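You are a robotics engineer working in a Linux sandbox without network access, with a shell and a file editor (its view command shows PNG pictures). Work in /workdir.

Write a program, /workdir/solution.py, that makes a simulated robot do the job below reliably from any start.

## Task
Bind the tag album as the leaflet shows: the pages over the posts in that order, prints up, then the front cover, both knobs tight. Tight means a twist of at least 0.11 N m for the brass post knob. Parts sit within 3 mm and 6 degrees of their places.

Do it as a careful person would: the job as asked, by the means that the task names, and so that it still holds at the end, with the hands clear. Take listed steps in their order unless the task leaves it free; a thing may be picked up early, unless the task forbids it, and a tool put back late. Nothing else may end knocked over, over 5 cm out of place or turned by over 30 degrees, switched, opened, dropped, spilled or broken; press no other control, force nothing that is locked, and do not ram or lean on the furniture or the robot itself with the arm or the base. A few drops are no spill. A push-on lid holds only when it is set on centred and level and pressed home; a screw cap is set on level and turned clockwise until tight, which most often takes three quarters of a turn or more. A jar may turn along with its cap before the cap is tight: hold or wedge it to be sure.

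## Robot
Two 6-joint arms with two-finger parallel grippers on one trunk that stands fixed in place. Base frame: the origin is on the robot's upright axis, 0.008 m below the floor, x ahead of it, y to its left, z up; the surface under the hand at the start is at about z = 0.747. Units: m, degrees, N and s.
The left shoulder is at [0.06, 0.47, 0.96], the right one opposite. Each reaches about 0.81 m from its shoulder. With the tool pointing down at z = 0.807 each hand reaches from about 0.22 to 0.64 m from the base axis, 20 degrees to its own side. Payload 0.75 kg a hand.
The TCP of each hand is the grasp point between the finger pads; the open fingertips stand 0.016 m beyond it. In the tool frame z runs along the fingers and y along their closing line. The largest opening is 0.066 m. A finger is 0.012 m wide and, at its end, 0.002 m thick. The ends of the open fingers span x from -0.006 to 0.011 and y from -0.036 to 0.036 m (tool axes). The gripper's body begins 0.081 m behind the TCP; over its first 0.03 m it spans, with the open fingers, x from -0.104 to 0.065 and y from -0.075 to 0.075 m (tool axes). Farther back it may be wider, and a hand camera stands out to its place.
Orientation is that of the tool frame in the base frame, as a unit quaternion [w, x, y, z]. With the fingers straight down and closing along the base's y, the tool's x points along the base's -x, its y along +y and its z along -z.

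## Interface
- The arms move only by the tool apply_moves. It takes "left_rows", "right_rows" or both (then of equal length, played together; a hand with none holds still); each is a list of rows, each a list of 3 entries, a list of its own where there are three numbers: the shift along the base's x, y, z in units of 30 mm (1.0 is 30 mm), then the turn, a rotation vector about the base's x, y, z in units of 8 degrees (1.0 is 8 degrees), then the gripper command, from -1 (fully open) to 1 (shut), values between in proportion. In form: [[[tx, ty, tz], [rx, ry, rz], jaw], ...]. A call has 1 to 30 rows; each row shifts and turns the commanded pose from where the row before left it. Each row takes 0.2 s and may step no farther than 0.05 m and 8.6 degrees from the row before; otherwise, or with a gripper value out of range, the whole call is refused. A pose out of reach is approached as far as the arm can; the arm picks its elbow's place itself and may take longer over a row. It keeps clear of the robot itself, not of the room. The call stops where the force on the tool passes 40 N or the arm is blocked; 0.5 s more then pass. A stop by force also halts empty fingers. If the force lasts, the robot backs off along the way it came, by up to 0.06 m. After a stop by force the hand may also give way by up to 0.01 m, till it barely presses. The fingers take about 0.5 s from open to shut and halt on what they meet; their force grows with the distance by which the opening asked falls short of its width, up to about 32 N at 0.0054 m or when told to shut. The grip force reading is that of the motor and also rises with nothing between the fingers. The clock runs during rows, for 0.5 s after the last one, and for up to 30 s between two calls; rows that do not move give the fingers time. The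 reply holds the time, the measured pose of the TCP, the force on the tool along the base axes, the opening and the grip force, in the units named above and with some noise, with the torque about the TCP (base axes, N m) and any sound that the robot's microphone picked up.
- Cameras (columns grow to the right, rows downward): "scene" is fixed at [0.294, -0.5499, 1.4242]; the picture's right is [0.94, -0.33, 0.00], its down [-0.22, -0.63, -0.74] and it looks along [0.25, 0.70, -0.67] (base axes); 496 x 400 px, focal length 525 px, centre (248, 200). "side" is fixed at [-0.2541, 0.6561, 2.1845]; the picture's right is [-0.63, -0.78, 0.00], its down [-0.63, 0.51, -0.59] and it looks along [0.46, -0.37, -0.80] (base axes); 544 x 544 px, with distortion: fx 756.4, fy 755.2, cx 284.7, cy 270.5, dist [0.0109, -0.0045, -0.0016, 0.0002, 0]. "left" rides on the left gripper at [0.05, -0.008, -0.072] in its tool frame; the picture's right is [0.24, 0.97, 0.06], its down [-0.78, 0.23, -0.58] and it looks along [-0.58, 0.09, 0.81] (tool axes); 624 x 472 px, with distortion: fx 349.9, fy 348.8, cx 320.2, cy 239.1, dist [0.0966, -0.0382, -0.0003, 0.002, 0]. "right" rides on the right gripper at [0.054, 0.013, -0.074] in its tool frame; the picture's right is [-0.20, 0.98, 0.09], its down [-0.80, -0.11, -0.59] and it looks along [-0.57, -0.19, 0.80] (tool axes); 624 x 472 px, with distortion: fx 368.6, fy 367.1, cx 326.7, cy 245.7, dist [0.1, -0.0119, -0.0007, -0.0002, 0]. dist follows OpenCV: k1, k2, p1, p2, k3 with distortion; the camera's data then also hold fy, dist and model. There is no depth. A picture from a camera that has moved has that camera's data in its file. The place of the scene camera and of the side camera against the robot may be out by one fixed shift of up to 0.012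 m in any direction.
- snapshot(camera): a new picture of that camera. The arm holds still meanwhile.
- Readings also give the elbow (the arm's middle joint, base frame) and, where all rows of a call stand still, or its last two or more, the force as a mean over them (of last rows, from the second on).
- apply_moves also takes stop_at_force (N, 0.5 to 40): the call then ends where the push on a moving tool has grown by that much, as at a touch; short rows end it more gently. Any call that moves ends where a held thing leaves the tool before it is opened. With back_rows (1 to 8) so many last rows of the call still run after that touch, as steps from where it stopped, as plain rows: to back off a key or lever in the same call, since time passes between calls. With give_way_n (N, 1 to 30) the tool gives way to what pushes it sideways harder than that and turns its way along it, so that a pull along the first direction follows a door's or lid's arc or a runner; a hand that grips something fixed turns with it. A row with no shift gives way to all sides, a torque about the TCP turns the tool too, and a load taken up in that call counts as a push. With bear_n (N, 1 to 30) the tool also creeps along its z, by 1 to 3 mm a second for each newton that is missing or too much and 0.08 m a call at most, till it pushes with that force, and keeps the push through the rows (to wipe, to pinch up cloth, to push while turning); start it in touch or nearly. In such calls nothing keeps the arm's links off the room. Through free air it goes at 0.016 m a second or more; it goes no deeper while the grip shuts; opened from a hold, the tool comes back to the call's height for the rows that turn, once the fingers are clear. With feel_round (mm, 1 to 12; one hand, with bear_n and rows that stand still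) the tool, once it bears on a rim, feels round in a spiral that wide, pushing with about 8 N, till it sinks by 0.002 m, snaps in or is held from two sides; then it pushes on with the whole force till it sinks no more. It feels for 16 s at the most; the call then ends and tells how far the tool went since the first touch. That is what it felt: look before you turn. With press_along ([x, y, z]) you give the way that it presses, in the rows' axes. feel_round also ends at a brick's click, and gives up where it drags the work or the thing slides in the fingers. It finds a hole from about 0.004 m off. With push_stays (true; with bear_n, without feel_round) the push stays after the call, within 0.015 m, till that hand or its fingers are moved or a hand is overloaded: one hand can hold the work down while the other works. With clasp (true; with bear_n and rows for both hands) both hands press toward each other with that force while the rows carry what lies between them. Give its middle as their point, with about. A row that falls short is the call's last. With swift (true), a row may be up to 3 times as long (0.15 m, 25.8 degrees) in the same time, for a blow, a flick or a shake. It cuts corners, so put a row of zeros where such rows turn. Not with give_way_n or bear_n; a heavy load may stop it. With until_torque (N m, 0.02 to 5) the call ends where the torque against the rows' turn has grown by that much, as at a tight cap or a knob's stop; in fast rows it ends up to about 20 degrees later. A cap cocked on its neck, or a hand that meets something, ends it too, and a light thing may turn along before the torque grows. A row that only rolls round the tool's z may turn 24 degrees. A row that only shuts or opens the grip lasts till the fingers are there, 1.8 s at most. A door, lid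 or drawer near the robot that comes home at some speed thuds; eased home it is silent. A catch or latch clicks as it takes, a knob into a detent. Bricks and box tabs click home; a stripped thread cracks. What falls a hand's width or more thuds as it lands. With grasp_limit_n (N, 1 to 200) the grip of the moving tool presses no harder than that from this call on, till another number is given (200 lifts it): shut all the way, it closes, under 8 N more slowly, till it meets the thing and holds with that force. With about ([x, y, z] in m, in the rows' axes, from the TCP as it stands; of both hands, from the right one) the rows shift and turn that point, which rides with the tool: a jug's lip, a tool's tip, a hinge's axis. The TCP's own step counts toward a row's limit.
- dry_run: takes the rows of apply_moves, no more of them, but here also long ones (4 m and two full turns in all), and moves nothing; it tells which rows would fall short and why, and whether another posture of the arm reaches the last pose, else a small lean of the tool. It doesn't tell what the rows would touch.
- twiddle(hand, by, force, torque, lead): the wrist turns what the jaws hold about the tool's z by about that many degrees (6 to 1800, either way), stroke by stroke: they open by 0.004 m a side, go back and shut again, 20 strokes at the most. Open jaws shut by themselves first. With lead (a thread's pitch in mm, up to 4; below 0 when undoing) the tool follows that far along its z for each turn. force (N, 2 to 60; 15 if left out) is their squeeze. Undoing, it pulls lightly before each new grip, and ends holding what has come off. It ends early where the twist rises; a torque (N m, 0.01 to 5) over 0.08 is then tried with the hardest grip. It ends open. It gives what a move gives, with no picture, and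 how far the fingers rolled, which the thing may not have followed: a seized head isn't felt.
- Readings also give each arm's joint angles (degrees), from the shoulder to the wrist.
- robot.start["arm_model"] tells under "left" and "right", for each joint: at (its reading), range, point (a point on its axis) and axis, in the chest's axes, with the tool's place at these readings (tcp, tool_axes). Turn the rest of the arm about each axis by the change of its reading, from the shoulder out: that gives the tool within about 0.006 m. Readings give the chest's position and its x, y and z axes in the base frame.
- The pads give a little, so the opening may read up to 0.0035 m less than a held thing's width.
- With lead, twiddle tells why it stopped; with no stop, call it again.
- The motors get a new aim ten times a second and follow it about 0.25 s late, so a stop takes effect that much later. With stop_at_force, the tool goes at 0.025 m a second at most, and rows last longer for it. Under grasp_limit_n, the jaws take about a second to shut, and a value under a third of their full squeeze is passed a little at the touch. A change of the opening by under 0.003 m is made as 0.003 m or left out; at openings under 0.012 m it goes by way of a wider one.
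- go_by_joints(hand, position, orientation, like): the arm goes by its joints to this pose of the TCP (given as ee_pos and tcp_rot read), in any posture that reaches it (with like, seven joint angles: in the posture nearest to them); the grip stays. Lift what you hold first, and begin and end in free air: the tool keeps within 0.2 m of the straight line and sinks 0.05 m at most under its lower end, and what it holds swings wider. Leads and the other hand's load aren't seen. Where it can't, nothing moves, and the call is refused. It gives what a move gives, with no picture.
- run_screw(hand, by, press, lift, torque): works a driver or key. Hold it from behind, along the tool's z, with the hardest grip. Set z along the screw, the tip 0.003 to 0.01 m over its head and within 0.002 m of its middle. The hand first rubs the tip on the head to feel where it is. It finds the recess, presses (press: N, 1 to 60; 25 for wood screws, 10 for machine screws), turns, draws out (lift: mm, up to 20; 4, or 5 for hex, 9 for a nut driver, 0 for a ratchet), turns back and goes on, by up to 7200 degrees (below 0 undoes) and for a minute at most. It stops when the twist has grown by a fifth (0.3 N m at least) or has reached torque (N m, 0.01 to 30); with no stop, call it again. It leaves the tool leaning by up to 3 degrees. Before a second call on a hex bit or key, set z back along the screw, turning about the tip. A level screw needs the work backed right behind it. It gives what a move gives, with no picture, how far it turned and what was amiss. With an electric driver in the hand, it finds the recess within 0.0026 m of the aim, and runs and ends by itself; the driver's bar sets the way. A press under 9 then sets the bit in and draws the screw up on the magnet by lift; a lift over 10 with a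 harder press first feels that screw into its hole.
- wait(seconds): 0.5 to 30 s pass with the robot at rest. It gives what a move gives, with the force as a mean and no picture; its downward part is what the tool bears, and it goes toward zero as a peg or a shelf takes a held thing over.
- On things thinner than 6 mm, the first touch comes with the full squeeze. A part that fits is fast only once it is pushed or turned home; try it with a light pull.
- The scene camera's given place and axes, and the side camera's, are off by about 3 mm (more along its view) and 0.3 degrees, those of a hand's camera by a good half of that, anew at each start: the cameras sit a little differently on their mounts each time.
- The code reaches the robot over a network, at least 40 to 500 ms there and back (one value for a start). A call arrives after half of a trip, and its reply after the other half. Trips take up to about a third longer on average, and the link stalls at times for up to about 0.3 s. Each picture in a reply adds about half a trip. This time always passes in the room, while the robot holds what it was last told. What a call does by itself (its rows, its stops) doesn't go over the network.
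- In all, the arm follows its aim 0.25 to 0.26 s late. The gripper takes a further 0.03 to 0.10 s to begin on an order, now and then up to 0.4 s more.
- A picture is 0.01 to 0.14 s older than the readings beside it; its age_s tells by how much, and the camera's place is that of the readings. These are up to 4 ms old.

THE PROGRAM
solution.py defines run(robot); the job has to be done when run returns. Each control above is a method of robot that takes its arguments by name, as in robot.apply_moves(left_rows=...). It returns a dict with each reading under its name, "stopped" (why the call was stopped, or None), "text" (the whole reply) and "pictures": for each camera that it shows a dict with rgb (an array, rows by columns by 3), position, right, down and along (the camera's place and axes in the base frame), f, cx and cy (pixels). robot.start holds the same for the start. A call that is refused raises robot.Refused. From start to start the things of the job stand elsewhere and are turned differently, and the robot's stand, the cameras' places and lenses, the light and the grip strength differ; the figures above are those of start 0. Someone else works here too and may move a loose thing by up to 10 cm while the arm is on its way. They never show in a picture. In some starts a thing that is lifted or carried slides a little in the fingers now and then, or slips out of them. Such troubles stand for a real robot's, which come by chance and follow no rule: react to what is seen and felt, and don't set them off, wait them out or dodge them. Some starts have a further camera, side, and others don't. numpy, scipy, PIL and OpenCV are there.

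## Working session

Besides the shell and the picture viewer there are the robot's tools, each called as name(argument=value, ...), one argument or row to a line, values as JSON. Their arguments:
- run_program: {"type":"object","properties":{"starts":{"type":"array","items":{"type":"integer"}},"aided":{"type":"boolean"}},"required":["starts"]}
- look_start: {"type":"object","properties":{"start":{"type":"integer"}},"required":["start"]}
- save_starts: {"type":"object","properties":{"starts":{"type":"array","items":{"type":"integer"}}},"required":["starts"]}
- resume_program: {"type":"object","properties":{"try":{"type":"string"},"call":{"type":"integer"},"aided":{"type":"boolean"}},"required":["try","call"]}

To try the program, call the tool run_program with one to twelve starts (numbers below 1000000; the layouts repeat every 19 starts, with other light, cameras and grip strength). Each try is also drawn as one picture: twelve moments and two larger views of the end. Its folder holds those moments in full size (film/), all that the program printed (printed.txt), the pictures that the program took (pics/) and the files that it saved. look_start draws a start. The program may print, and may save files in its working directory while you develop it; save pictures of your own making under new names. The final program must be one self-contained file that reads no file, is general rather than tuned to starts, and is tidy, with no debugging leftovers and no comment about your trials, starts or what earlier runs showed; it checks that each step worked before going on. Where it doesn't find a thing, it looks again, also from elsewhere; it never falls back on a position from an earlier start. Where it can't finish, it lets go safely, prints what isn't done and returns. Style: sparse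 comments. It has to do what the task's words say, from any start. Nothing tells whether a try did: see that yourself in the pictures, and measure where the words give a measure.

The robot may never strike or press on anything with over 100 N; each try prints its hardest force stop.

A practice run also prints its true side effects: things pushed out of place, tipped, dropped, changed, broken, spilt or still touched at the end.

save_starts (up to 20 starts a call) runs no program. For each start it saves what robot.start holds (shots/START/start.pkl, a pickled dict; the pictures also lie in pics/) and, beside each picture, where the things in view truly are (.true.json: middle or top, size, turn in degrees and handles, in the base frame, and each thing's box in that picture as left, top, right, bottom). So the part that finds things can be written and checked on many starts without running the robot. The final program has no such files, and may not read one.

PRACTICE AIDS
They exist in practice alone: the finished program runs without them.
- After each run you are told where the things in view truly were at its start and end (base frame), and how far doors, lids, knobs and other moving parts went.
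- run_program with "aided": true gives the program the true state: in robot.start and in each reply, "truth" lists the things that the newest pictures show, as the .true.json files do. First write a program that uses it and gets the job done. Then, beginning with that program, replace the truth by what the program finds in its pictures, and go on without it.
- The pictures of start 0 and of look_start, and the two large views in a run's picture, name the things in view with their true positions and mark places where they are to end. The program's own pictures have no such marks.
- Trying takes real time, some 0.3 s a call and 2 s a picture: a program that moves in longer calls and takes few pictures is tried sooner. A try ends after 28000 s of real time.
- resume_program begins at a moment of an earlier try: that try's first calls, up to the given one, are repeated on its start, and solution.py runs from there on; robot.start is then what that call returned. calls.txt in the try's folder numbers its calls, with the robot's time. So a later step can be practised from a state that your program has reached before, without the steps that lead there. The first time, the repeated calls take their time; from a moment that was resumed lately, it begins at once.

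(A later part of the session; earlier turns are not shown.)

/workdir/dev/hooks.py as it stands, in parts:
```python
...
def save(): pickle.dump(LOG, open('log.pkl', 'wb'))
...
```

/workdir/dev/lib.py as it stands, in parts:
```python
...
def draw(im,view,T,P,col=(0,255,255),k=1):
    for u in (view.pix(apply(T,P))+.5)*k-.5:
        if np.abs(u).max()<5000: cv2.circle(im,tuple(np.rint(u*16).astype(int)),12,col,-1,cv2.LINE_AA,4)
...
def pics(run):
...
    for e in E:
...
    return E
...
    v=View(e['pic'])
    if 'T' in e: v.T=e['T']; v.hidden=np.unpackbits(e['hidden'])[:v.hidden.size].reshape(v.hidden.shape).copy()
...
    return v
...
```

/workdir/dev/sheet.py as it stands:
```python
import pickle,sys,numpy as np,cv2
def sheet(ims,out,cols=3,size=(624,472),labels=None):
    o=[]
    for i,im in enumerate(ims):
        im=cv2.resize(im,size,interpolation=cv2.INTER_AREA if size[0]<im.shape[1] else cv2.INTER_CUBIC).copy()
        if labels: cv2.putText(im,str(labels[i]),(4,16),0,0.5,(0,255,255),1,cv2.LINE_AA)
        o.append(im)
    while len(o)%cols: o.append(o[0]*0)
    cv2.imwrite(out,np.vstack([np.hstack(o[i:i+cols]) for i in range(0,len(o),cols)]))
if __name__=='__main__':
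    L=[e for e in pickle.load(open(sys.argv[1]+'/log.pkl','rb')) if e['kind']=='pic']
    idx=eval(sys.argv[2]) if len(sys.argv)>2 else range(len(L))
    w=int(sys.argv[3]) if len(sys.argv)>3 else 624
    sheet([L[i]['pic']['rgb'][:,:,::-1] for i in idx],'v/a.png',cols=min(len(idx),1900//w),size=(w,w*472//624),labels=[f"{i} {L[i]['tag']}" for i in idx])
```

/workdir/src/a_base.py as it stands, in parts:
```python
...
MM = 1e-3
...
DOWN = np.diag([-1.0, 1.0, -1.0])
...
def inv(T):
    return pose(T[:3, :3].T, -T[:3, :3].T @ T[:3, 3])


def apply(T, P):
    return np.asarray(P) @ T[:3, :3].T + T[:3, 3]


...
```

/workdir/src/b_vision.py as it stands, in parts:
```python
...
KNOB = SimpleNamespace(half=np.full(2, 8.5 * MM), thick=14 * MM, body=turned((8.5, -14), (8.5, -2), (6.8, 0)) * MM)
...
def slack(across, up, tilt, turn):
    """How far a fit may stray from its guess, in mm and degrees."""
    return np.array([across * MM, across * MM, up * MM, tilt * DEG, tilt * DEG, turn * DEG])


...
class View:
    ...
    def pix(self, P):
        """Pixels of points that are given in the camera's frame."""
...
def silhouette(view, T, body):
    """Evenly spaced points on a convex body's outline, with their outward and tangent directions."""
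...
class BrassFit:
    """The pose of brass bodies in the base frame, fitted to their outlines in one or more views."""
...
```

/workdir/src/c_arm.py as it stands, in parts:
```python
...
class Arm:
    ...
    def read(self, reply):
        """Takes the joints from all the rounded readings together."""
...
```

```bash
            print(f'Not done: {name} and all that follows it, since {trouble}.')
            try:
                job.attempt(job.free_hands)
                job.attempt(job.park)
            except (Trouble, robot.Refused):
                print('Not done: clearing the hands.')
            return
    print('The album is bound.')
E
cat > dev/hooks.py <<'E'


# ================================================================ development hooks
import pickle, time, traceback
np.set_printoptions(precision=2, suppress=True, linewidth=200)
LOG = []; NOTES = []
U = slack(1, 1, 1, 1)
class Spy:
    def __init__(s, robot):
        s.robot, s.start, s.Refused, s.n, s.last, s.truth = robot, robot.start, robot.Refused, 0, robot.start, []
        globals()['SPY'] = s
    def __getattr__(s, name):
        def call(**kw):
            r = getattr(s.robot, name)(**kw); s.n += 1
            if 'clock' in r and 'left_ee_pos' in r: s.last = r
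            s.reply = r
            if name == 'snapshot': s.truth = r.get('truth') or []
            if name != 'snapshot': LOG.append(dict(kind=name, n=s.n, r={a: b for a, b in r.items() if a != 'pictures'}))
            if r.get('stopped') or 'sound' in r.get('text', ''): note('!!', str(r.get('stopped'))[:90], [l[:60] for l in r['text'].split('\n') if 'sound' in l])
            return r
        return call
def note(*a):
    t = f'{SPY.n} ' + ' '.join(map(str, a)); NOTES.append(t); print(t)
def say(*a): print('  ', SPY.n, *a)
_look = Arm.look
def look(self, tag=None):
    v = _look(self)
    tag = tag or '/'.join([f.name for f in traceback.extract_stack() if f.name != 'wrapped'][-3:-1])
    pic = dict(self.robot.reply['pictures'][self.side]); pic['rgb'] = cv2.imencode('.png', pic['rgb'])[1]
    LOG.append(dict(kind='pic', n=self.robot.n, side=self.side, cam=self.side, tag=f'{self.robot.n} {tag}', q=self.q.copy(), T=v.T.copy(), hand=self.at(), eye=self.eye(), hidden=np.packbits(v.hidden), pic=pic, truth=self.robot.reply.get('truth'), width=self.width, held=self.held if self.load else None, album=None if JOB is None or JOB.album.T is None else JOB.album.T.copy()))
    return v
Arm.look = look; JOB = None
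Arm.__getstate__ = lambda s: {k: v for k, v in s.__dict__.items() if k != 'robot'}
View.__getstate__ = lambda s: {k: v for k, v in s.__dict__.items() if k not in ('img', 'brass', 'rgb')}
def save(): pickle.dump(LOG, open('log.pkl', 'wb'))
def true(name): return [t for t in SPY.truth if name in t['name']]
def tr(name): return [(t['centre'], t.get('yaw'), t.get('tilt')) for t in true(name)]
def key(part): return part.name.split()[1]
def after(cls, name, f):
    g = getattr(cls, name)
    def wrapped(self, *a, **k):
        n = SPY.n; r = g(self, *a, **k); f(self, r, SPY.n - n, *a, **k); return r
    setattr(cls, name, wrapped)
def P6(T): return f'{T[:3, 3] / MM} yaw {yaw_of(T) / DEG:.1f} tilt {tilt_of(T) / DEG:.1f}'
after(Arm, 'aim', lambda s, r, n, *a, **k: say('aim calls', n, r / [MM, MM, DEG]))
after(Arm, 'swing', lambda s, r, n, point, z, *a, **k: say('swing miss %.1f' % ((r - z) / MM), 'z %.1f' % (r / MM), *a))
after(Arm, 'roll', lambda s, r, n, *a, **k: say('roll q6 %.0f lag %.2f T %.2f' % (s.q[5] / DEG, (s.command - s.q)[5] / DEG, s.torque), s.tips() / MM, SPY.last[s.side + '_wrist_force'][2], s.width))
after(Bench, 'spot', lambda s, r, n, part, view: say('spot', view.arm.side, part.name, r and P6(part.T), tr(key(part))))
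after(Hands, 'in_hand', lambda s, r, n, arm, view: say('in_hand', r, arm.width, arm.held[:3, 3] / MM, 'up', arm.held[:2, 2] / DEG, P6(arm.load.T), tr(key(arm.load))))
after(Job, 'see_posts', lambda s, r, n, *a: say('posts calls', n, P6(s.album.T), BrassFit.last, tr('back')))
after(BrassFit, '__init__', lambda s, *a, **k: setattr(BrassFit, 'last', (s.hits, round(float(s.share), 2), round(float(s.swell), 1))))
_init = Trouble.__init__
def init(s, *a):
    _init(s, *a)
    if 'a pose is out' not in a[0] or not any(f.name == 'can' for f in traceback.extract_stack()): note('TROUBLE', a[0][:70], [f.name for f in traceback.extract_stack() if f.name != 'wrapped'][-4:-1])
Trouble.__init__ = init
class _P(pickle.Pickler):
    def persistent_id(s, o):
        for k in ('PAGE', 'FRONT', 'BACK', 'KNOB', 'Arm', 'Scene', 'Part', 'Job', 'Shape', 'Fit', 'View'):
            if o is globals().get(k, _P): return k
        if isinstance(o, Spy): return 'robot'
def keep(job, k):
    _P(open(f'state_{SPY.n}.pkl', 'wb')).dump((k, job))
def restore(path, robot):
    u = pickle.Unpickler(open(path, 'rb')); u.persistent_load = lambda k: robot if k == 'robot' else globals()[k]
    got = u.load(); k, job = got if isinstance(got, tuple) else (None, got)
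    for arm in job.arms: arm.robot = robot
    return k, job
def drive(job, first=0, last=99):
    globals()['JOB'] = job; marks = []
    try:
        for k, (name, *step) in enumerate(job.steps()):
            if first <= k <= last:
                keep(job, k); print(f'== {k} {name} call {SPY.n} clock {SPY.last["clock"]}'); marks.append(SPY.n)
                job.attempt(*step)
                if k == 0: note('cal', [np.round(a.offset / DEG, 1).tolist() for a in job.arms], 'misfit', np.percentile(job.scene.misfits, [50, 100]), len(job.scene.misfits), 's %.3f' % job.scale)
                if k == 1: note(''.join(key(p)[:2] for p in job.pages))
        note('DONE')
    except Trouble as e:
        note('GAVE UP', e)
    finally:
        save(); print(' \n' * 900); print('marks', marks, 'clock', SPY.last['clock']); print('\n'.join(NOTES[:2] + NOTES[2:][-12:]))
E
cat > dev/full.py <<'E'
def run(robot):
    drive(Job(Spy(robot)))
E
cat > dev/x6.py <<'E'
def run(robot):
    robot = Spy(robot); robot.n = 254
    _, job = restore('/workdir/runs/013_start14/state_front.pkl', robot)
    for arm in job.arms: arm.load, arm.held, arm.levels = None, None, []
    for p in job.scene.parts + [job.album]: p.lost, p.seen_from, p.snags = False, None, []
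    job.knob = Part(KNOB, None, 'a knob'); job.binder = None; job.idle_torques = []; job.front.T = shift(.58, -.18, .76)
    drive(job, 10)
E
cat > dev/lib.py <<'E'
import pickle,sys,time,json,glob
sys.path.insert(0,'/workdir/dev')
from sheet import sheet
for _f in sorted(glob.glob('/workdir/src/[a-z]_*.py')): exec(compile(open(_f).read(),_f,'exec'))
np.set_printoptions(precision=2,suppress=True,linewidth=220)
U=slack(1,1,1,1)
def draw(im,view,T,P,col=(0,255,255),k=1):
    for u in (view.pix(apply(T,P))+.5)*k-.5:
        if np.abs(u).max()<5000: cv2.circle(im,tuple(np.rint(u*16).astype(int)),12,col,-1,cv2.LINE_AA,4)
def truth(s):
    T={}
    for f in glob.glob(f'/workdir/shots/{s}/pics/*.true.json'):
        for t in json.load(open(f))['things']: T[(t['name'],tuple(t['centre']))]=t
    return list(T.values())
def rundir(run): return glob.glob(f'/workdir/runs/{run}*')[0]
def pics(run):
    E=[e for e in pickle.load(open(rundir(run)+'/log.pkl','rb')) if e['kind']=='pic']
    for e in E:
        if e['pic']['rgb'].ndim<3: e['pic']['rgb']=cv2.imdecode(e['pic']['rgb'],1)
    return E
def view_of(e,job=None):
    v=View(e['pic'])
    if 'T' in e: v.T=e['T']; v.hidden=np.unpackbits(e['hidden'])[:v.hidden.size].reshape(v.hidden.shape).copy()
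    if job: v.arm=job.arms[e['side']=='right']
    return v
def restore(path):
    u=pickle.Unpickler(open(path,'rb')); u.persistent_load=lambda k:None if k=='robot' else globals()[k]
    g=u.load(); return g[1] if isinstance(g,tuple) else g
def state(run,n):
    S=[(int(f.split('_')[-1][:-4]),f) for f in glob.glob(rundir(run)+'/state_[0-9]*.pkl')]
    return restore(max(s for s in S if s[0]<=n)[1])
def P6(T): return f'{T[:3, 3] / MM} yaw {yaw_of(T) / DEG:.1f} tilt {tilt_of(T) / DEG:.1f}'
E
python3 dev/t24.py 009_start0 009_start14 x 2>&1 | head; dev/build.sh dev/x6.py; df -h /workdir | tail -1; du -sh runs
```

```text
009_start0 right None 0.09
009_start0 left None 0.08
009_start14 right None 0.09
009_start14 left ['blue', 'yellow', 'red', 'green', 'pink', 'purple', 'orange'] 0.07
Traceback (most recent call last):
  File "/workdir/dev/t24.py", line 4, in <module>
    for e in pics(r):
             ~~~~^^^
  File "<string>", line 17, in pics
  File "<string>", line 15, in rundir
1721 solution.py
/dev/vda        252G  2.7G   79G   4% /
1.1G	runs
```

resume_program(
  try="013_start14",
  call=254,
  aided=true,
)

```text
start 14: the program ran to its end; ended at 1015 s after 410 calls; force stops 0; side effects: none; picture: runs/021_start14/film.png
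truly, at the start (base frame, m): album back cover middle [0.48, 0.092, 0.762], turned 95.0 degrees; blue album page middle [0.596, 0.339, 0.757], turned 102.0 degrees; yellow album page middle [0.611, 0.239, 0.757], turned 99.0 degrees; red album page middle [0.607, -0.16, 0.755], turned -69.0 degrees; green album page middle [0.461, 0.318, 0.757], turned -71.0 degrees; pink album page middle [0.456, -0.185, 0.755], turned -74.0 degrees; purple album page middle [0.443, -0.085, 0.755], turned 78.0 degrees; orange album page middle [0.475, 0.214, 0.757], turned 114.0 degrees; album front cover middle [0.588, -0.059, 0.756], turned 101.0 degrees; brass post knob middle [0.585, -0.26, 0.752], turned -171.0 degrees; brass post knob middle [0.505, -0.273, 0.752], turned 73.0 degrees; page board middle [0.531, 0.275, 0.746], turned -80.0 degrees; cover board middle [0.527, -0.153, 0.745], turned -81.0 degrees
truly, at the end (base frame, m): album back cover middle [0.298, -0.008, 0.761], turned -1.0 degrees; blue album page middle [0.298, -0.003, 0.744], turned -1.0 degrees; yellow album page middle [0.297, -0.004, 0.749], turned -2.0 degrees; red album page middle [0.299, -0.003, 0.753], turned -1.0 degrees; green album page middle [0.297, -0.004, 0.757], turned -2.0 degrees; pink album page middle [0.298, -0.003, 0.762], turned 0.0 degrees; purple album page middle [0.298, -0.003, 0.766], turned -1.0 degrees; orange album page middle [0.297, -0.003, 0.771], turned -2.0 degrees; album front cover middle [0.297, -0.007, 0.775], turned -2.0 degrees; brass post knob middle [0.28, 0.024, 0.785], turned -16.0 degrees; brass post knob middle [0.279, -0.038, 0.785], turned 153.0 degrees; page board middle [0.531, 0.275, 0.746], turned -80.0 degrees; cover board middle [0.527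, -0.153, 0.745], turned -81.0 degrees; yellow t-shirt middle [0.331, -0.615, 0.765], its own corners (two of the hem, then the upper outer ends) [[0.394, -0.633, 0.739], [0.366, -0.546, 0.739], [0.336, -0.519, 0.738], [0.374, -0.697, 0.738]], the middle of its top edge [0.231, -0.593, 0.739], 20% lying open
back cover [312.3   17.72 742.51] yaw 48.2 tilt 0.0 [([0.317, 0.019, 0.761], 49.0, 0)]
   652 aim calls 3 [-0.04 -0.53  0.03]
   653 swing miss 1.1 z 785.2 True
   656 roll q6 -107 lag 0.94 T 0.13 [277.45  24.24 784.71] 9.4 0.0157
   657 roll q6 -99 lag 1.02 T 0.19 [277.43  24.32 784.55] 8.1 0.0157
   658 roll q6 -91 lag 1.00 T 0.16 [277.14  24.65 784.5 ] 8.5 0.0157
   659 roll q6 -83 lag 1.03 T 0.20 [276.8   24.81 784.33] 8.2 0.0157
   660 roll q6 -82 lag -0.18 T 0.02 [276.84  24.98 784.38] 8.4 0.0157
== 15 clearing the hands call 662 clock 1008.5
664 DONE
 
 
 
 
 
 
 
 
 
 
 
 
 
 
 
 
 
 
 
 
 
 
 
 
 
 
 
 
 
 
 
 
 
 
 
 
 
 
 
 
 
 
 
 
 
 
 
 
 
 
 
 
 
 
 
 
 
 
 
 
 
 
 
 
 
 
 
 
 
 
 
 
 
 
 
 
 
 
 
 
 
 
 
 
 
 
 
 
 
 
 
 
 
 
 
 
 
 
 
 
 
 
 
 
 
 
 
 
 
 
 
 
 
 
 
 
 
 
 
 
 
 
 
 
 
 
 
 
 
 
 
 
 
 
 
 
 
 
 
 
 
 
 
 
 
 
 
 
 
 
 
 
 
 
 
 
 
 
 
 
 
 
 
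 
 
 
 
 
 
 
 
 
 
 
 
 
 
 
 
 
 
 
 
 
 
 
 
 
 
 
 
 
 
 
 
 
 
 
 
 
 
 
 
 
 
 
 
 
 
 
 
 
 
 
 
 
 
 
 
 
 
 
 
 
 
 
 
 
 
 
 
 
 
 
 
 
 
 
 
 
 
 
 
 
 
 
 
 
 
 
 
 
 
 
 
 
 
 
 
 
 
 
 
 
 
 
 
 
 
 
 
 
 
 
 
 
 
 
 
 
 
 
 
 
 
 
 
 
 
 
 
 
 
 
 
 
 
 
 
 
 
 
 
 
 
 
 
 
 
 
 
 
 
 
 
 
 
 
 
 
 
 
 
 
 
 
 
 
 
 
 
 
 
 
 
 
 
 
 
 
 
 
 
 
 
 
 
 
 
 
 
 
 
 
 
 
 
 
 
 
 
 
 
 
 
 
 
 
 
 
 
 
 
 
 
 
 
 
 
 
 
 
 
 
 
 
 
 
 
 
 
 
 
 
 
 
 
 
 
 
 
 
 
 
 
 
 
 
 
 
 
 
 
 
 
 
 
 
 
 
 
 
 
 
 
 
 
 
 
 
 
 
 
 
 
 
 
 
 
 
 
 
 
 
 
 
 
 
 
 
 
 
 
 
 
 
 
 
 
 
 
 
 
 
 
 
 
 
 
 
 
 
 
 
 
 
 
 
 
 
 
 
 
 
 
 
 
 
 
 
 
 
 
 
 
 
 
 
 
 
 
 
 
 
 
 
 
 
 
 
 
 
 
 
 
 
 
 
 
 
 
 
 
 
 
 
 
 
 
 
 
 
 
 
 
 
 
 
 
 
 
 
 
 
 
 
 
 
 
 
 
 
 
 
 
 
 
 
 
 
 
 
 
 
 
 
 
 
 
 
 
 
 
 
 
 
 
 
 
 
 
 
 
 
 
 
 
 
 
 
 
 
 
 
 
 
 
 
 
 
 
 
 
 
 
 
 
 
 
 
 
 
 
 
 
 
 
 
 
 
 
 
 
 
 
 
 
 
 
 
 
 
 
 
 
 
 
 
 
 
 
 
 
 
 
 
 
 
 
 
 
 
 
 
 
 
 
 
 
 
 
 
 
 
 
 
 
 
 
 
 
 
 
 
 
 
 
 
 
 
 
 
 
 
 
 
 
 
 
 
 
 
 
 
 
 
 
 
 
 
 
 
 
 
 
 
 
 
 
 
 
 
 
 
 
 
 
 
 
 
 
 
 
 
 
 
 
 
 
 
 
 
 
 
 
 
 
 
 
 
 
 
 
 
 
 
 
 
 
 
 
 
 
 
 
 
 
 
 
 
 
 
 
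 
 
 
 
 
 
 
 
 
 
 
 
 
 
 
 
 
 
 
 
 
 
 
 
 
 
 
 
 
 
 
 
 
 
 
 
 
 
 
 
 
 
 
 
 
 
 
 
 
 
 
 
 
 
 
 
 
 
 
 
 
 
 
 
 
 
 
 
 
 
 
 
 
 
 
 
 
 
 
 
 
 
 
 
 
 
 
 
 
 
 
 
 
 
 
 
 
 
 
 
 
 
 
 
 
 
 
 
 
 
 
 
 
 
 
 
 
 
 
 
 
 
 
 
 
 
 
 
 
 
 
 
 
 
 
 
 

marks [254, 282, 422, 493, 642, 662] clock 1015.2
446 TROUBLE the posts are not where they were ['cap', 'offer', 'see_posts']
664 DONE
```

```bash
cd /workdir && python3 - <<'E'
p='dev/hooks.py'; s=open(p).read()
s=s.replace("NOTES.append(t); print(t)","NOTES.append(t); print(t, file=TRACE, flush=True)").replace("def say(*a): print('  ', SPY.n, *a)","def say(*a): print('  ', SPY.n, *a, file=TRACE, flush=True)")
s=s.replace("LOG = []; NOTES = []","LOG = []; NOTES = []; TRACE = open('trace.txt', 'w')").replace("""clock {SPY.last["clock"]}'); marks""","""clock {SPY.last["clock"]}', file=TRACE); marks""").replace("save(); print(' \\n' * 900); ","save(); TRACE.flush(); ")
open(p,'w').write(s)
E
grep -v '^ $' runs/021_start14/printed.txt | cut -c1-210 | awk '$1<=310 || ($1>=385 && $1<=495) || $1>=612 || /==/'
```

```text
== 10 setting the first knob on call 254 clock 414.0
   256 spot right a knob [ 585.68 -270.07  747.08] yaw 0.0 tilt 0.0 [([0.585, -0.26, 0.752], -171.0, 0), ([0.505, -0.273, 0.752], 73.0, 0)]
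   258 spot right a knob [ 580.13 -262.86  761.99] yaw 0.0 tilt 0.0 [([0.585, -0.26, 0.752], -171.0, 0), ([0.505, -0.273, 0.752], 73.0, 0)]
   260 spot right a knob [ 579.61 -262.79  763.93] yaw 0.0 tilt 0.0 [([0.585, -0.26, 0.752], -171.0, 0), ([0.505, -0.273, 0.752], 73.0, 0)]
   262 spot right the back cover [298.08  10.48 742.5 ] yaw 90.4 tilt 0.0 [([0.302, 0.009, 0.762], 91.0, 0)]
   264 spot right a knob [ 579.45 -262.65  763.09] yaw 0.0 tilt 0.0 [([0.585, -0.26, 0.752], -171.0, 0), ([0.505, -0.273, 0.752], 73.0, 0)]
   267 aim calls 1 [-0.11 -0.5  -0.14]
   268 spot right a knob [ 579.19 -262.93  763.09] yaw 0.0 tilt 0.0 [([0.585, -0.26, 0.752], -171.0, 0), ([0.505, -0.273, 0.752], 73.0, 0)]
   269 swing miss 1.1 z 753.8 True
   271 in_hand True 0.016 [ 0.18 -1.19  6.69] up [-0.03  0.26] [ 581.16 -263.24  759.52] yaw 0.0 tilt 0.2 [([0.585, -0.259, 0.752], -170.0, 0), ([0.505, -0.273, 0.752], 73.0, 0)]
   275 in_hand True 0.0158 [ 0.15 -1.08  6.69] up [-0.03  0.26] [258.95  -7.04 814.23] yaw -147.9 tilt 0.5 [([0.264, -0.009, 0.809], 43.0, 1), ([0.505, -0.273, 0.752], 73.0, 0)]
   275 posts calls 3 [298.76  10.69 742.5 ] yaw 90.4 tilt 0.0 (array([38]), 0.79, 0.1) [([0.302, 0.009, 0.762], 91.0, 0)]
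   276 aim calls 0 [-0.59  0.37 -0.05]
   277 swing miss -1.8 z 788.6
   277 aim calls 0 [-0.32  0.23 -0.03]
   278 in_hand True 0.0158 [ 0.13 -1.09  6.7 ] up [-0.03  0.26] [268.28  -7.57 802.69] yaw -147.6 tilt 0.2 [([0.273, -0.009, 0.797], 43.0, 0), ([0.505, -0.273, 0.752], 73.0, 0)]
   279 swing miss 4.3 z 783.7 True
   280 roll q6 149 lag 0.85 T 0.05 [266.9  -10.85 785.19] 3.2 0.0158
== 11 tightening the first knob call 282 clock 462.5
   283 swing miss 1.0 z 801.0
   284 roll q6 -149 lag -0.90 T -0.02 [268.24  -5.69 803.46] -2.0 0.0659
   285 spot right the back cover [297.74   6.31 742.73] yaw 88.0 tilt 0.0 [([0.301, 0.007, 0.762], 88.0, 0)]
   288 aim calls 2 [ 0.53 -0.29  0.  ]
   289 swing miss 0.8 z 784.9 True
   292 roll q6 -107 lag 0.81 T 0.07 [265.61  -9.02 783.54] 10.5 0.0157
   293 roll q6 -63 lag 0.78 T 0.00 [265.96  -8.58 783.35] 9.7 0.0157
   294 roll q6 -19 lag 0.74 T 0.01 [266.27  -8.28 783.43] 8.6 0.0157
   295 roll q6 25 lag 0.91 T 0.02 [266.84  -8.66 783.1 ] 10.8 0.0157
   296 roll q6 69 lag 1.03 T 0.08 [267.02  -8.74 783.03] 10.0 0.0157
   297 roll q6 113 lag 0.50 T 0.02 [266.82  -8.89 782.86] 12.2 0.0157
   298 roll q6 150 lag 0.38 T 0.03 [266.09  -8.74 782.78] 9.7 0.0157
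   299 roll q6 150 lag -0.45 T -0.02 [266.06  -8.48 782.64] 11.6 0.0157
   302 swing miss -1.1 z 799.0
   303 roll q6 -150 lag -0.54 T 0.01 [268.52  -1.82 801.48] -2.4 0.0656
   304 spot right the back cover [297.43   8.77 742.72] yaw 86.2 tilt 0.0 [([0.301, 0.008, 0.762], 87.0, 0)]
   306 aim calls 1 [-0.15  0.41 -0.04]
   307 swing miss 0.4 z 784.6 True
   310 roll q6 -107 lag 0.57 T -0.03 [266.28  -6.54 783.93] 11.5 0.0157
   385 roll q6 113 lag 0.93 T -0.01 [266.92  -1.55 784.03] 8.0 0.0157
   386 roll q6 150 lag 0.90 T 0.00 [267.01  -1.42 784.01] 9.4 0.0157
   387 roll q6 150 lag -0.35 T -0.04 [267.08  -1.25 783.94] 9.4 0.0157
   390 swing miss 1.3 z 801.5
   391 roll q6 -149 lag -0.54 T -0.01 [268.52   4.1  803.24] -2.4 0.0656
   392 spot right the back cover [298.95  12.59 743.11] yaw 83.5 tilt 0.0 [([0.302, 0.012, 0.762], 84.0, 0)]
   394 aim calls 1 [-0.07 -0.26 -0.17]
   395 swing miss -0.7 z 783.5 True
   398 roll q6 -107 lag 0.68 T -0.02 [266.2   -2.4  782.83] 9.8 0.0157
   399 roll q6 -63 lag 0.74 T 0.02 [266.48  -2.3  782.93] 7.5 0.0157
   400 roll q6 -19 lag 0.61 T 0.02 [267.07  -2.15 782.71] 9.0 0.0157
   401 roll q6 25 lag 0.91 T -0.03 [267.25  -2.38 782.62] 10.0 0.0157
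   402 roll q6 69 lag 1.12 T 0.04 [267.48  -2.7  782.48] 10.3 0.0157
   403 roll q6 113 lag 1.21 T 0.00 [267.33  -2.63 782.45] 10.5 0.0157
   404 roll q6 150 lag 0.92 T 0.01 [266.95  -2.48 782.38] 9.3 0.0157
   405 roll q6 151 lag -0.37 T -0.01 [267.06  -2.38 782.23] 12.7 0.0157
   408 swing miss 1.6 z 801.8
   409 roll q6 -149 lag -0.51 T 0.01 [268.57   3.2  802.12] -2.0 0.0656
   410 spot right the back cover [299.09  12.94 742.92] yaw 83.0 tilt 0.0 [([0.303, 0.013, 0.762], 83.0, 0)]
   411 aim calls 0 [-0.13  0.36 -0.09]
   412 swing miss -0.1 z 784.1 True
   415 roll q6 -107 lag 0.97 T 0.02 [265.85  -1.19 783.93] 9.0 0.0157
   416 roll q6 -63 lag 1.09 T 0.17 [266.44  -0.75 783.76] 7.9 0.0157
   417 roll q6 -55 lag 1.14 T 0.13 [266.55  -1.72 783.76] 8.6 0.0157
   418 roll q6 -47 lag 0.84 T 0.15 [266.77  -1.92 783.55] 10.1 0.0157
   419 roll q6 -40 lag 1.38 T 0.21 [266.81  -1.87 783.51] 9.8 0.0157
   420 roll q6 -39 lag 0.17 T -0.01 [266.79  -1.93 783.59] 9.4 0.0157
== 12 setting the second knob on call 422 clock 647.9
   425 spot right a knob [ 500.19 -278.11  746.16] yaw 0.0 tilt 0.0 [([0.27, -0.005, 0.785], 61.0, 0), ([0.505, -0.273, 0.752], 73.0, 0)]
   427 spot right a knob [ 505.09 -276.03  746.16] yaw 0.0 tilt 0.0 [([0.27, -0.005, 0.785], 61.0, 0), ([0.505, -0.273, 0.752], 73.0, 0)]
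   429 spot right a knob [ 499.69 -275.04  763.28] yaw 0.0 tilt 0.0 [([0.27, -0.005, 0.785], 61.0, 0), ([0.505, -0.273, 0.752], 73.0, 0)]
   431 spot right a knob [ 499.72 -274.93  763.07] yaw 0.0 tilt 0.0 [([0.27, -0.005, 0.785], 61.0, 0), ([0.505, -0.273, 0.752], 73.0, 0)]
   434 aim calls 1 [0.49 0.71 0.11]
   435 spot right a knob [ 499.27 -275.28  763.07] yaw 0.0 tilt 0.0 [([0.27, -0.005, 0.785], 61.0, 0), ([0.505, -0.273, 0.752], 73.0, 0)]
   436 swing miss -0.4 z 752.3 True
   438 in_hand True 0.0158 [-0.69  0.25  5.19] up [-0.2  -0.34] [ 500.29 -275.72  763.02] yaw 0.0 tilt 0.1 [([0.27, -0.005, 0.785], 61.0, 0), ([0.505, -0.274, 0.752], 74.0, 0)]
   442 in_hand True 0.0158 [-0.25  1.6   5.18] up [-0.2  -0.34] [320.2  -10.7  813.17] yaw -153.6 tilt 0.3 [([0.27, -0.005, 0.785], 61.0, 0), ([0.322, -0.01, 0.804], -80.0, 1)]
   444 in_hand True 0.0158 [0.12 1.77 5.18] up [-0.2  -0.34] [320.93 -18.1  814.14] yaw -153.3 tilt 0.2 [([0.27, -0.005, 0.785], 61.0, 0), ([0.323, -0.017, 0.805], -79.0, 1)]
   446 in_hand True 0.0158 [-0.06  1.68  5.18] up [-0.2  -0.34] [313.58 -15.18 813.73] yaw -153.2 tilt 0.3 [([0.27, -0.005, 0.785], 61.0, 0), ([0.315, -0.015, 0.804], -79.0, 1)]
446 TROUBLE the posts are not where they were ['cap', 'offer', 'see_posts']
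   450 in_hand True 0.0158 [-0.64  0.11  5.19] up [-0.2  -0.34] [ 278.19 -149.83  825.4 ] yaw -90.1 tilt 0.6 [([0.27, -0.005, 0.785], 61.0, 0), ([0.282, -0.151, 0.816], -16.0, 1)]
   452 swing miss 1.3 z 743.0 True
   456 spot right a knob [ 278.4  -150.01  753.9 ] yaw 0.0 tilt 0.0 [([0.27, -0.005, 0.785], 61.0, 0), ([0.283, -0.151, 0.744], -16.0, 0)]
   458 spot right a knob [ 278.97 -149.8   753.25] yaw 0.0 tilt 0.0 [([0.27, -0.005, 0.785], 61.0, 0), ([0.283, -0.151, 0.744], -16.0, 0)]
   460 spot right the back cover [301.75   2.53 742.08] yaw 71.8 tilt 0.0 [([0.305, 0.003, 0.761], 72.0, 0)]
   462 spot right a knob [ 278.82 -150.3   754.62] yaw 0.0 tilt 0.0 [([0.27, -0.005, 0.785], 61.0, 0), ([0.283, -0.151, 0.744], -16.0, 0)]
   466 aim calls 2 [ 0.85  0.38 -0.02]
   467 spot right a knob [ 277.91 -149.73  754.62] yaw 0.0 tilt 0.0 [([0.27, -0.005, 0.785], 61.0, 0), ([0.283, -0.151, 0.744], -16.0, 0)]
   468 swing miss -0.9 z 743.4 True
   470 in_hand True 0.0158 [-1.56  0.37  4.73] up [-0.14 -0.09] [ 279.62 -150.87  753.8 ] yaw -0.0 tilt 0.2 [([0.27, -0.005, 0.785], 61.0, 0), ([0.284, -0.152, 0.744], -15.0, 0)]
   474 in_hand True 0.0158 [-0.67  1.6   4.73] up [-0.14 -0.09] [321.41 -31.39 814.6 ] yaw -154.0 tilt 0.2 [([0.27, -0.005, 0.785], 61.0, 0), ([0.323, -0.031, 0.805], -169.0, 0)]
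   474 posts calls 3 [301.26   3.7  742.71] yaw 71.9 tilt 0.0 (array([38]), 0.79, -0.3) [([0.305, 0.003, 0.761], 72.0, 0)]
   475 aim calls 0 [ 0.03 -1.03 -0.05]
   476 swing miss -0.6 z 790.0
   478 aim calls 2 [-0.42 -0.35 -0.08]
   479 in_hand True 0.0158 [-0.62  1.53  4.73] up [-0.14 -0.09] [325.46 -22.36 804.18] yaw -154.0 tilt 0.3 [([0.27, -0.005, 0.785], 61.0, 0), ([0.327, -0.022, 0.794], -169.0, 1)]
   480 swing miss 8.7 z 788.3 True
   481 roll q6 149 lag 1.07 T 0.00 [327.54 -23.72 788.06] 8.9 0.0158
   482 swing miss 0.6 z 800.2
   485 in_hand True 0.0158 [-1.81 -0.27  4.74] up [-0.14 -0.09] [314.85 -27.37 815.81] yaw -154.2 tilt 0.2 [([0.27, -0.004, 0.785], 61.0, 0), ([0.319, -0.028, 0.809], -168.0, 8)]
   485 posts calls 3 [301.67   4.32 742.71] yaw 72.0 tilt 0.0 (array([33]), 0.69, 0.1) [([0.305, 0.004, 0.761], 72.0, 0)]
   486 aim calls 0 [-0.35  0.31  0.04]
   487 swing miss 0.6 z 791.2
   488 aim calls 1 [ 0.    0.51 -0.02]
   489 in_hand True 0.0158 [-1.63 -0.14  4.75] up [-0.14 -0.09] [325.54 -22.11 805.48] yaw -154.0 tilt 0.3 [([0.27, -0.004, 0.785], 61.0, 0), ([0.329, -0.022, 0.798], -168.0, 9)]
   490 swing miss 3.7 z 783.3 True
   491 roll q6 149 lag 0.49 T 0.02 [325.36 -23.17 784.83] 3.0 0.0158
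== 13 tightening the second knob call 493 clock 778.8
   494 swing miss 1.2 z 801.4
   495 roll q6 -149 lag -0.67 T -0.00 [329.02 -18.24 802.87] -1.8 0.0659
   612 swing miss 0.4 z 784.6 True
   615 roll q6 -106 lag 0.37 T -0.04 [321.84 -15.45 784.32] 7.8 0.0157
   616 roll q6 -62 lag 0.29 T -0.00 [322.43 -15.09 784.07] 9.1 0.0157
   617 roll q6 -19 lag 0.77 T 0.04 [323.05 -15.04 783.91] 7.3 0.0157
   618 roll q6 26 lag 0.50 T 0.01 [323.86 -15.38 783.92] 7.4 0.0157
   619 roll q6 69 lag 0.71 T 0.06 [323.99 -15.71 783.77] 8.9 0.0157
   620 roll q6 113 lag 1.01 T 0.04 [323.81 -16.25 783.51] 8.3 0.0157
   621 roll q6 150 lag 0.92 T 0.07 [323.22 -16.09 783.29] 6.9 0.0157
   622 roll q6 150 lag -0.08 T -0.05 [323.22 -16.09 783.29] 12.6 0.0157
   625 swing miss 0.2 z 800.4
   626 roll q6 -149 lag -0.86 T -0.03 [326.16 -10.14 802.08] -1.6 0.0656
   627 spot right the back cover [301.32  13.76 742.58] yaw 66.3 tilt 0.0 [([0.305, 0.014, 0.761], 67.0, 0)]
   631 aim calls 3 [-0.43  0.16 -0.34]
   632 swing miss -0.2 z 784.0 True
   635 roll q6 -107 lag 0.75 T 0.01 [322.48 -14.8  783.37] 10.4 0.0157
   636 roll q6 -63 lag 0.86 T 0.12 [322.87 -14.47 783.24] 9.0 0.0157
   637 roll q6 -55 lag 0.96 T 0.14 [323.51 -14.11 783.35] 9.5 0.0157
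   638 roll q6 -47 lag 0.48 T 0.11 [324.13 -13.48 783.25] 5.7 0.0157
   639 roll q6 -39 lag 0.88 T 0.20 [324.26 -13.57 783.26] 6.4 0.0157
   640 roll q6 -39 lag -0.22 T -0.01 [324.28 -13.51 783.3 ] 6.2 0.0157
== 14 checking the first knob call 642 clock 980.9
   645 spot right the back cover False [([0.317, 0.019, 0.761], 49.0, 0)]
   647 spot right the back cover [312.3   17.72 742.51] yaw 48.2 tilt 0.0 [([0.317, 0.019, 0.761], 49.0, 0)]
   652 aim calls 3 [-0.04 -0.53  0.03]
   653 swing miss 1.1 z 785.2 True
   656 roll q6 -107 lag 0.94 T 0.13 [277.45  24.24 784.71] 9.4 0.0157
   657 roll q6 -99 lag 1.02 T 0.19 [277.43  24.32 784.55] 8.1 0.0157
   658 roll q6 -91 lag 1.00 T 0.16 [277.14  24.65 784.5 ] 8.5 0.0157
   659 roll q6 -83 lag 1.03 T 0.20 [276.8   24.81 784.33] 8.2 0.0157
   660 roll q6 -82 lag -0.18 T 0.02 [276.84  24.98 784.38] 8.4 0.0157
== 15 clearing the hands call 662 clock 1008.5
664 DONE

marks [254, 282, 422, 493, 642, 662] clock 1015.2
446 TROUBLE the posts are not where they were ['cap', 'offer', 'see_posts']
664 DONE
```

```bash
cd /workdir && cat > dev/t25.py <<'E'
exec(open('/workdir/dev/lib.py').read())
job=state('021',300); s=job.scale; ims=[];tags=[]
for e in pics('021'):
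    if e['held'] is not None:
        v=view_of(e); H=e['held'].copy(); H[:3,:3]=DOWN; H[1,3]=0; H[0,3]=0
        H[2,3]={0:5.4,1:7.3,2:7.5}[(e['n']>400)+(e['n']>460)]
        f=BrassFit([v],[KNOB.body*s],e['hand']@H,slack(3,.1,.1,.1)*[1,.03,1,1,1,1],(8,5,3,3))
        h=inv(e['hand'])@f.T
        print(e['n'],h[:3,3]/MM,f.hits,round(f.share,2),round(f.swell,1))
        c=v.pix(apply(inv(v.T)@f.T,[0,0,-.007])).astype(int); k=4
        im=cv2.resize(v.rgb[:,:,::-1],None,fx=k,fy=k,interpolation=cv2.INTER_CUBIC); im=np.clip(im*1.5,0,255).astype(np.uint8)
        m=cv2.resize(v.hidden,None,fx=k,fy=k); im[cv2.morphologyEx(m,cv2.MORPH_GRADIENT,np.ones((2,2)))>0]=(0,0,255)
        T=inv(v.T)@f.T; draw(im,v,T,silhouette(v,T,KNOB.body*s)[0],(255,255,0),k)
        ims.append(im[(c[1]-55)*k:(c[1]+55)*k,(c[0]-55)*k:(c[0]+55)*k]); tags.append(e['tag'])
sheet(ims,'/workdir/v/a.png',5,(360,360),tags)
E
python3 dev/t25.py
```

```text
271 [  -0.    0. 5400.] [0] 0.0 0.0
275 [   0.   -0. 5400.] [0] 0.0 0.0
278 [   0.   -0. 5400.] [0] 0.0 0.0
438 [  -0.   -0. 7300.] [0] 0.0 0.0
442 [  -0.    0. 7300.] [0] 0.0 0.0
444 [  -0.   -0. 7300.] [0] 0.0 0.0
446 [  -0.    0. 7300.] [0] 0.0 0.0
450 [  -0.    0. 7300.] [0] 0.0 0.0
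470 [  -0.   -0. 7500.] [0] 0.0 0.0
474 [   0.    0. 7500.] [0] 0.0 0.0
479 [  -0.   -0. 7500.] [0] 0.0 0.0
485 [   0.    0. 7500.] [0] 0.0 0.0
489 [   0.   -0. 7500.] [0] 0.0 0.0Traceback (most recent call last):
  File "/workdir/dev/t25.py", line 15, in <module>
    sheet(ims,'/workdir/v/a.png',5,(360,360),tags)
    ~~~~~^^^^^^^^^^^^^^^^^^^^^^^^^^^^^^^^^^^^^^^^^
  File "/workdir/dev/sheet.py", line 5, in sheet
    im=cv2.resize(im,size,interpolation=cv2.INTER_AREA if size[0]<im.shape[1] else cv2.INTER_CUBIC).copy()
       ~~~~~~~~~~^^^^^^^^^^^^^^^^^^^^^^^^^^^^^^^^^^^^^^^^^^^^^^^^^^^^^^^^^^^^^^^^^^^^^^^^^^^^^^^^^^
cv2.error: OpenCV(4.12.0) /io/opencv/modules/imgproc/src/resize.cpp:4208: error: (-215:Assertion failed) !ssize.empty() in function 'resize'
```

View /workdir/v/a.png

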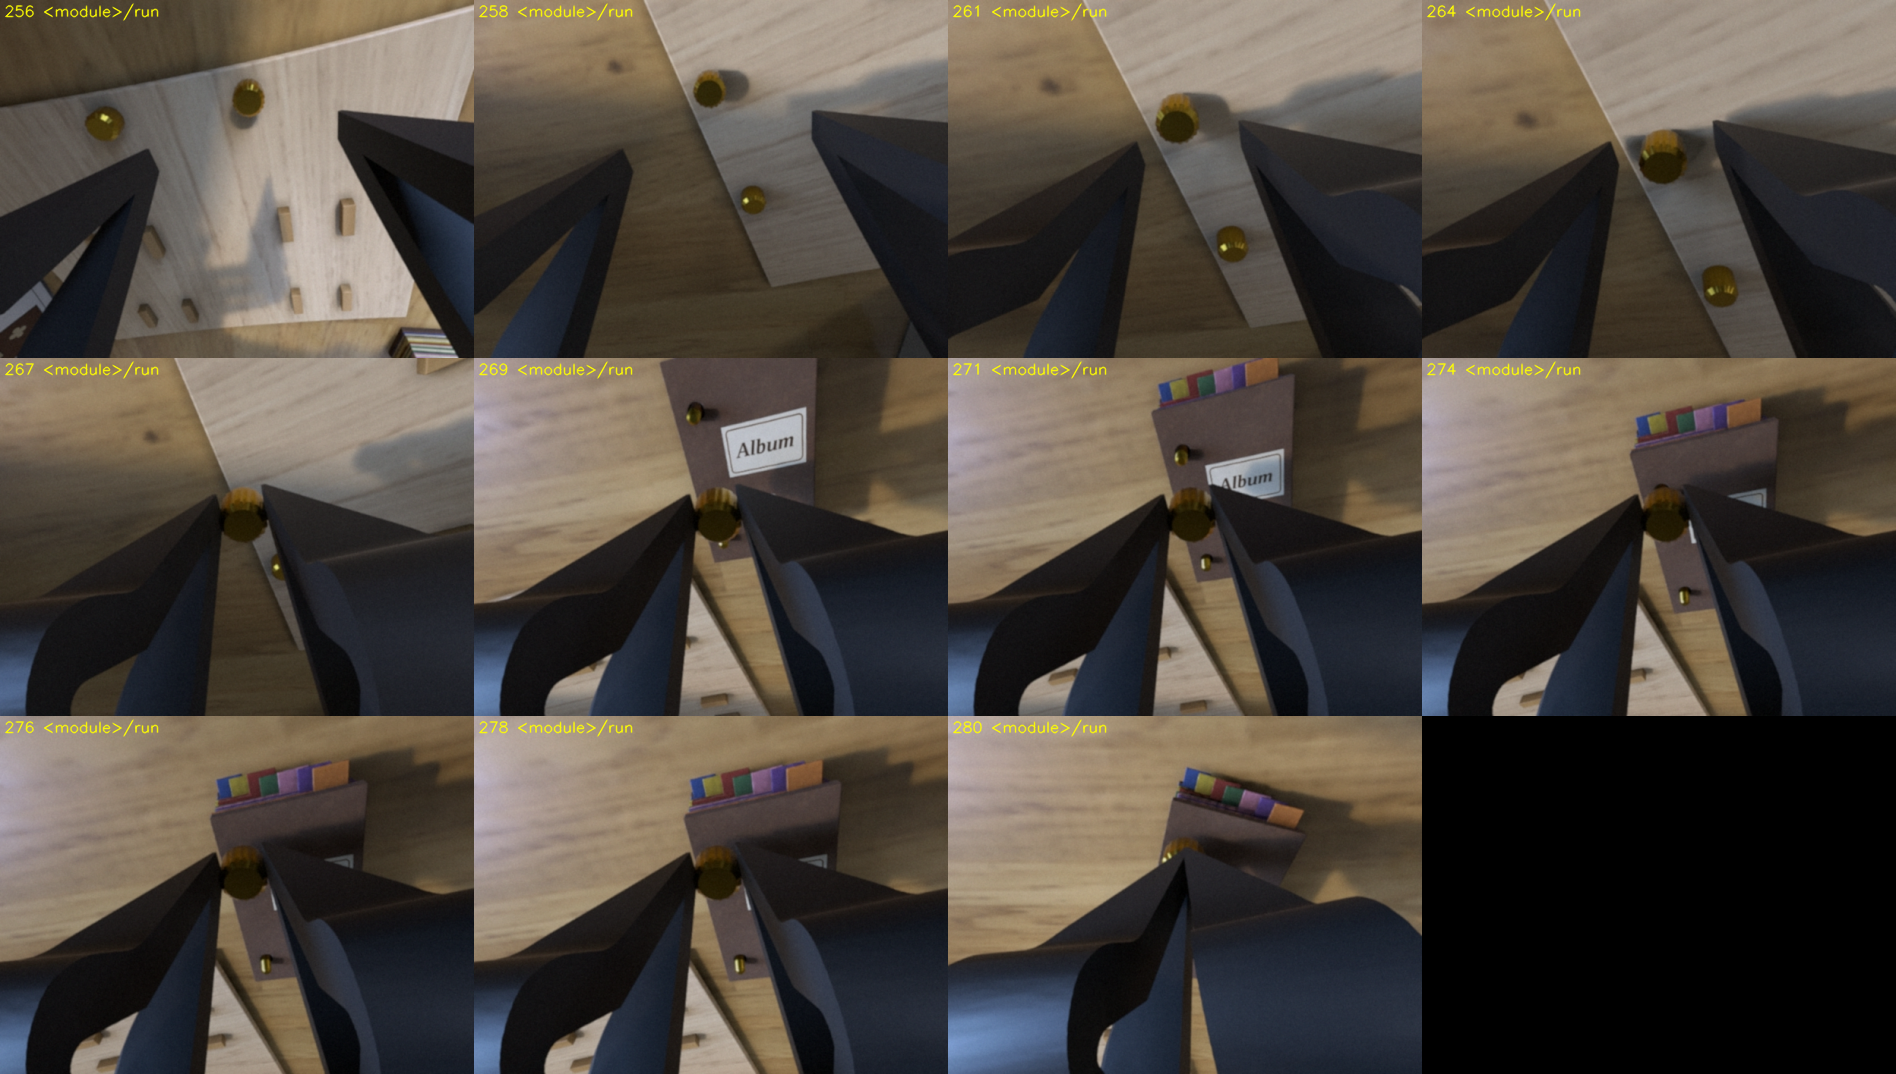

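```bash
cd /workdir && sed -i 's/H\[2,3\]={0:5.4/H[2,3]=MM*{0:5.4/; s/5,(360,360)/7,(260,260)/' dev/t25.py && python3 dev/t25.py
```

```text
271 [-0.02 -0.    5.4 ] [9] 0.38 -0.1
275 [ 0.21 -0.    5.4 ] [8] 0.33 -0.3
278 [ 1.  -0.   5.4] [9] 0.38 -0.0
438 [-1.44 -0.    7.3 ] [9] 0.39 -0.2
442 [-1.45  0.    7.3 ] [10] 0.43 -0.2
444 [-1.42 -0.    7.3 ] [10] 0.43 -0.1
446 [-1.47 -0.    7.3 ] [10] 0.43 -0.1
450 [-1.39 -0.    7.3 ] [12] 0.52 -0.2
470 [-2.6 -0.   7.5] [12] 0.5 -0.3
474 [-2.57 -0.    7.5 ] [12] 0.5 -0.4
479 [-2.03  0.01  7.5 ] [16] 0.7 -0.3
485 [-3.44 -0.01  7.49] [23] 0.96 0.0
489 [-3.33 -0.01  7.49] [22] 0.92 0.1
```

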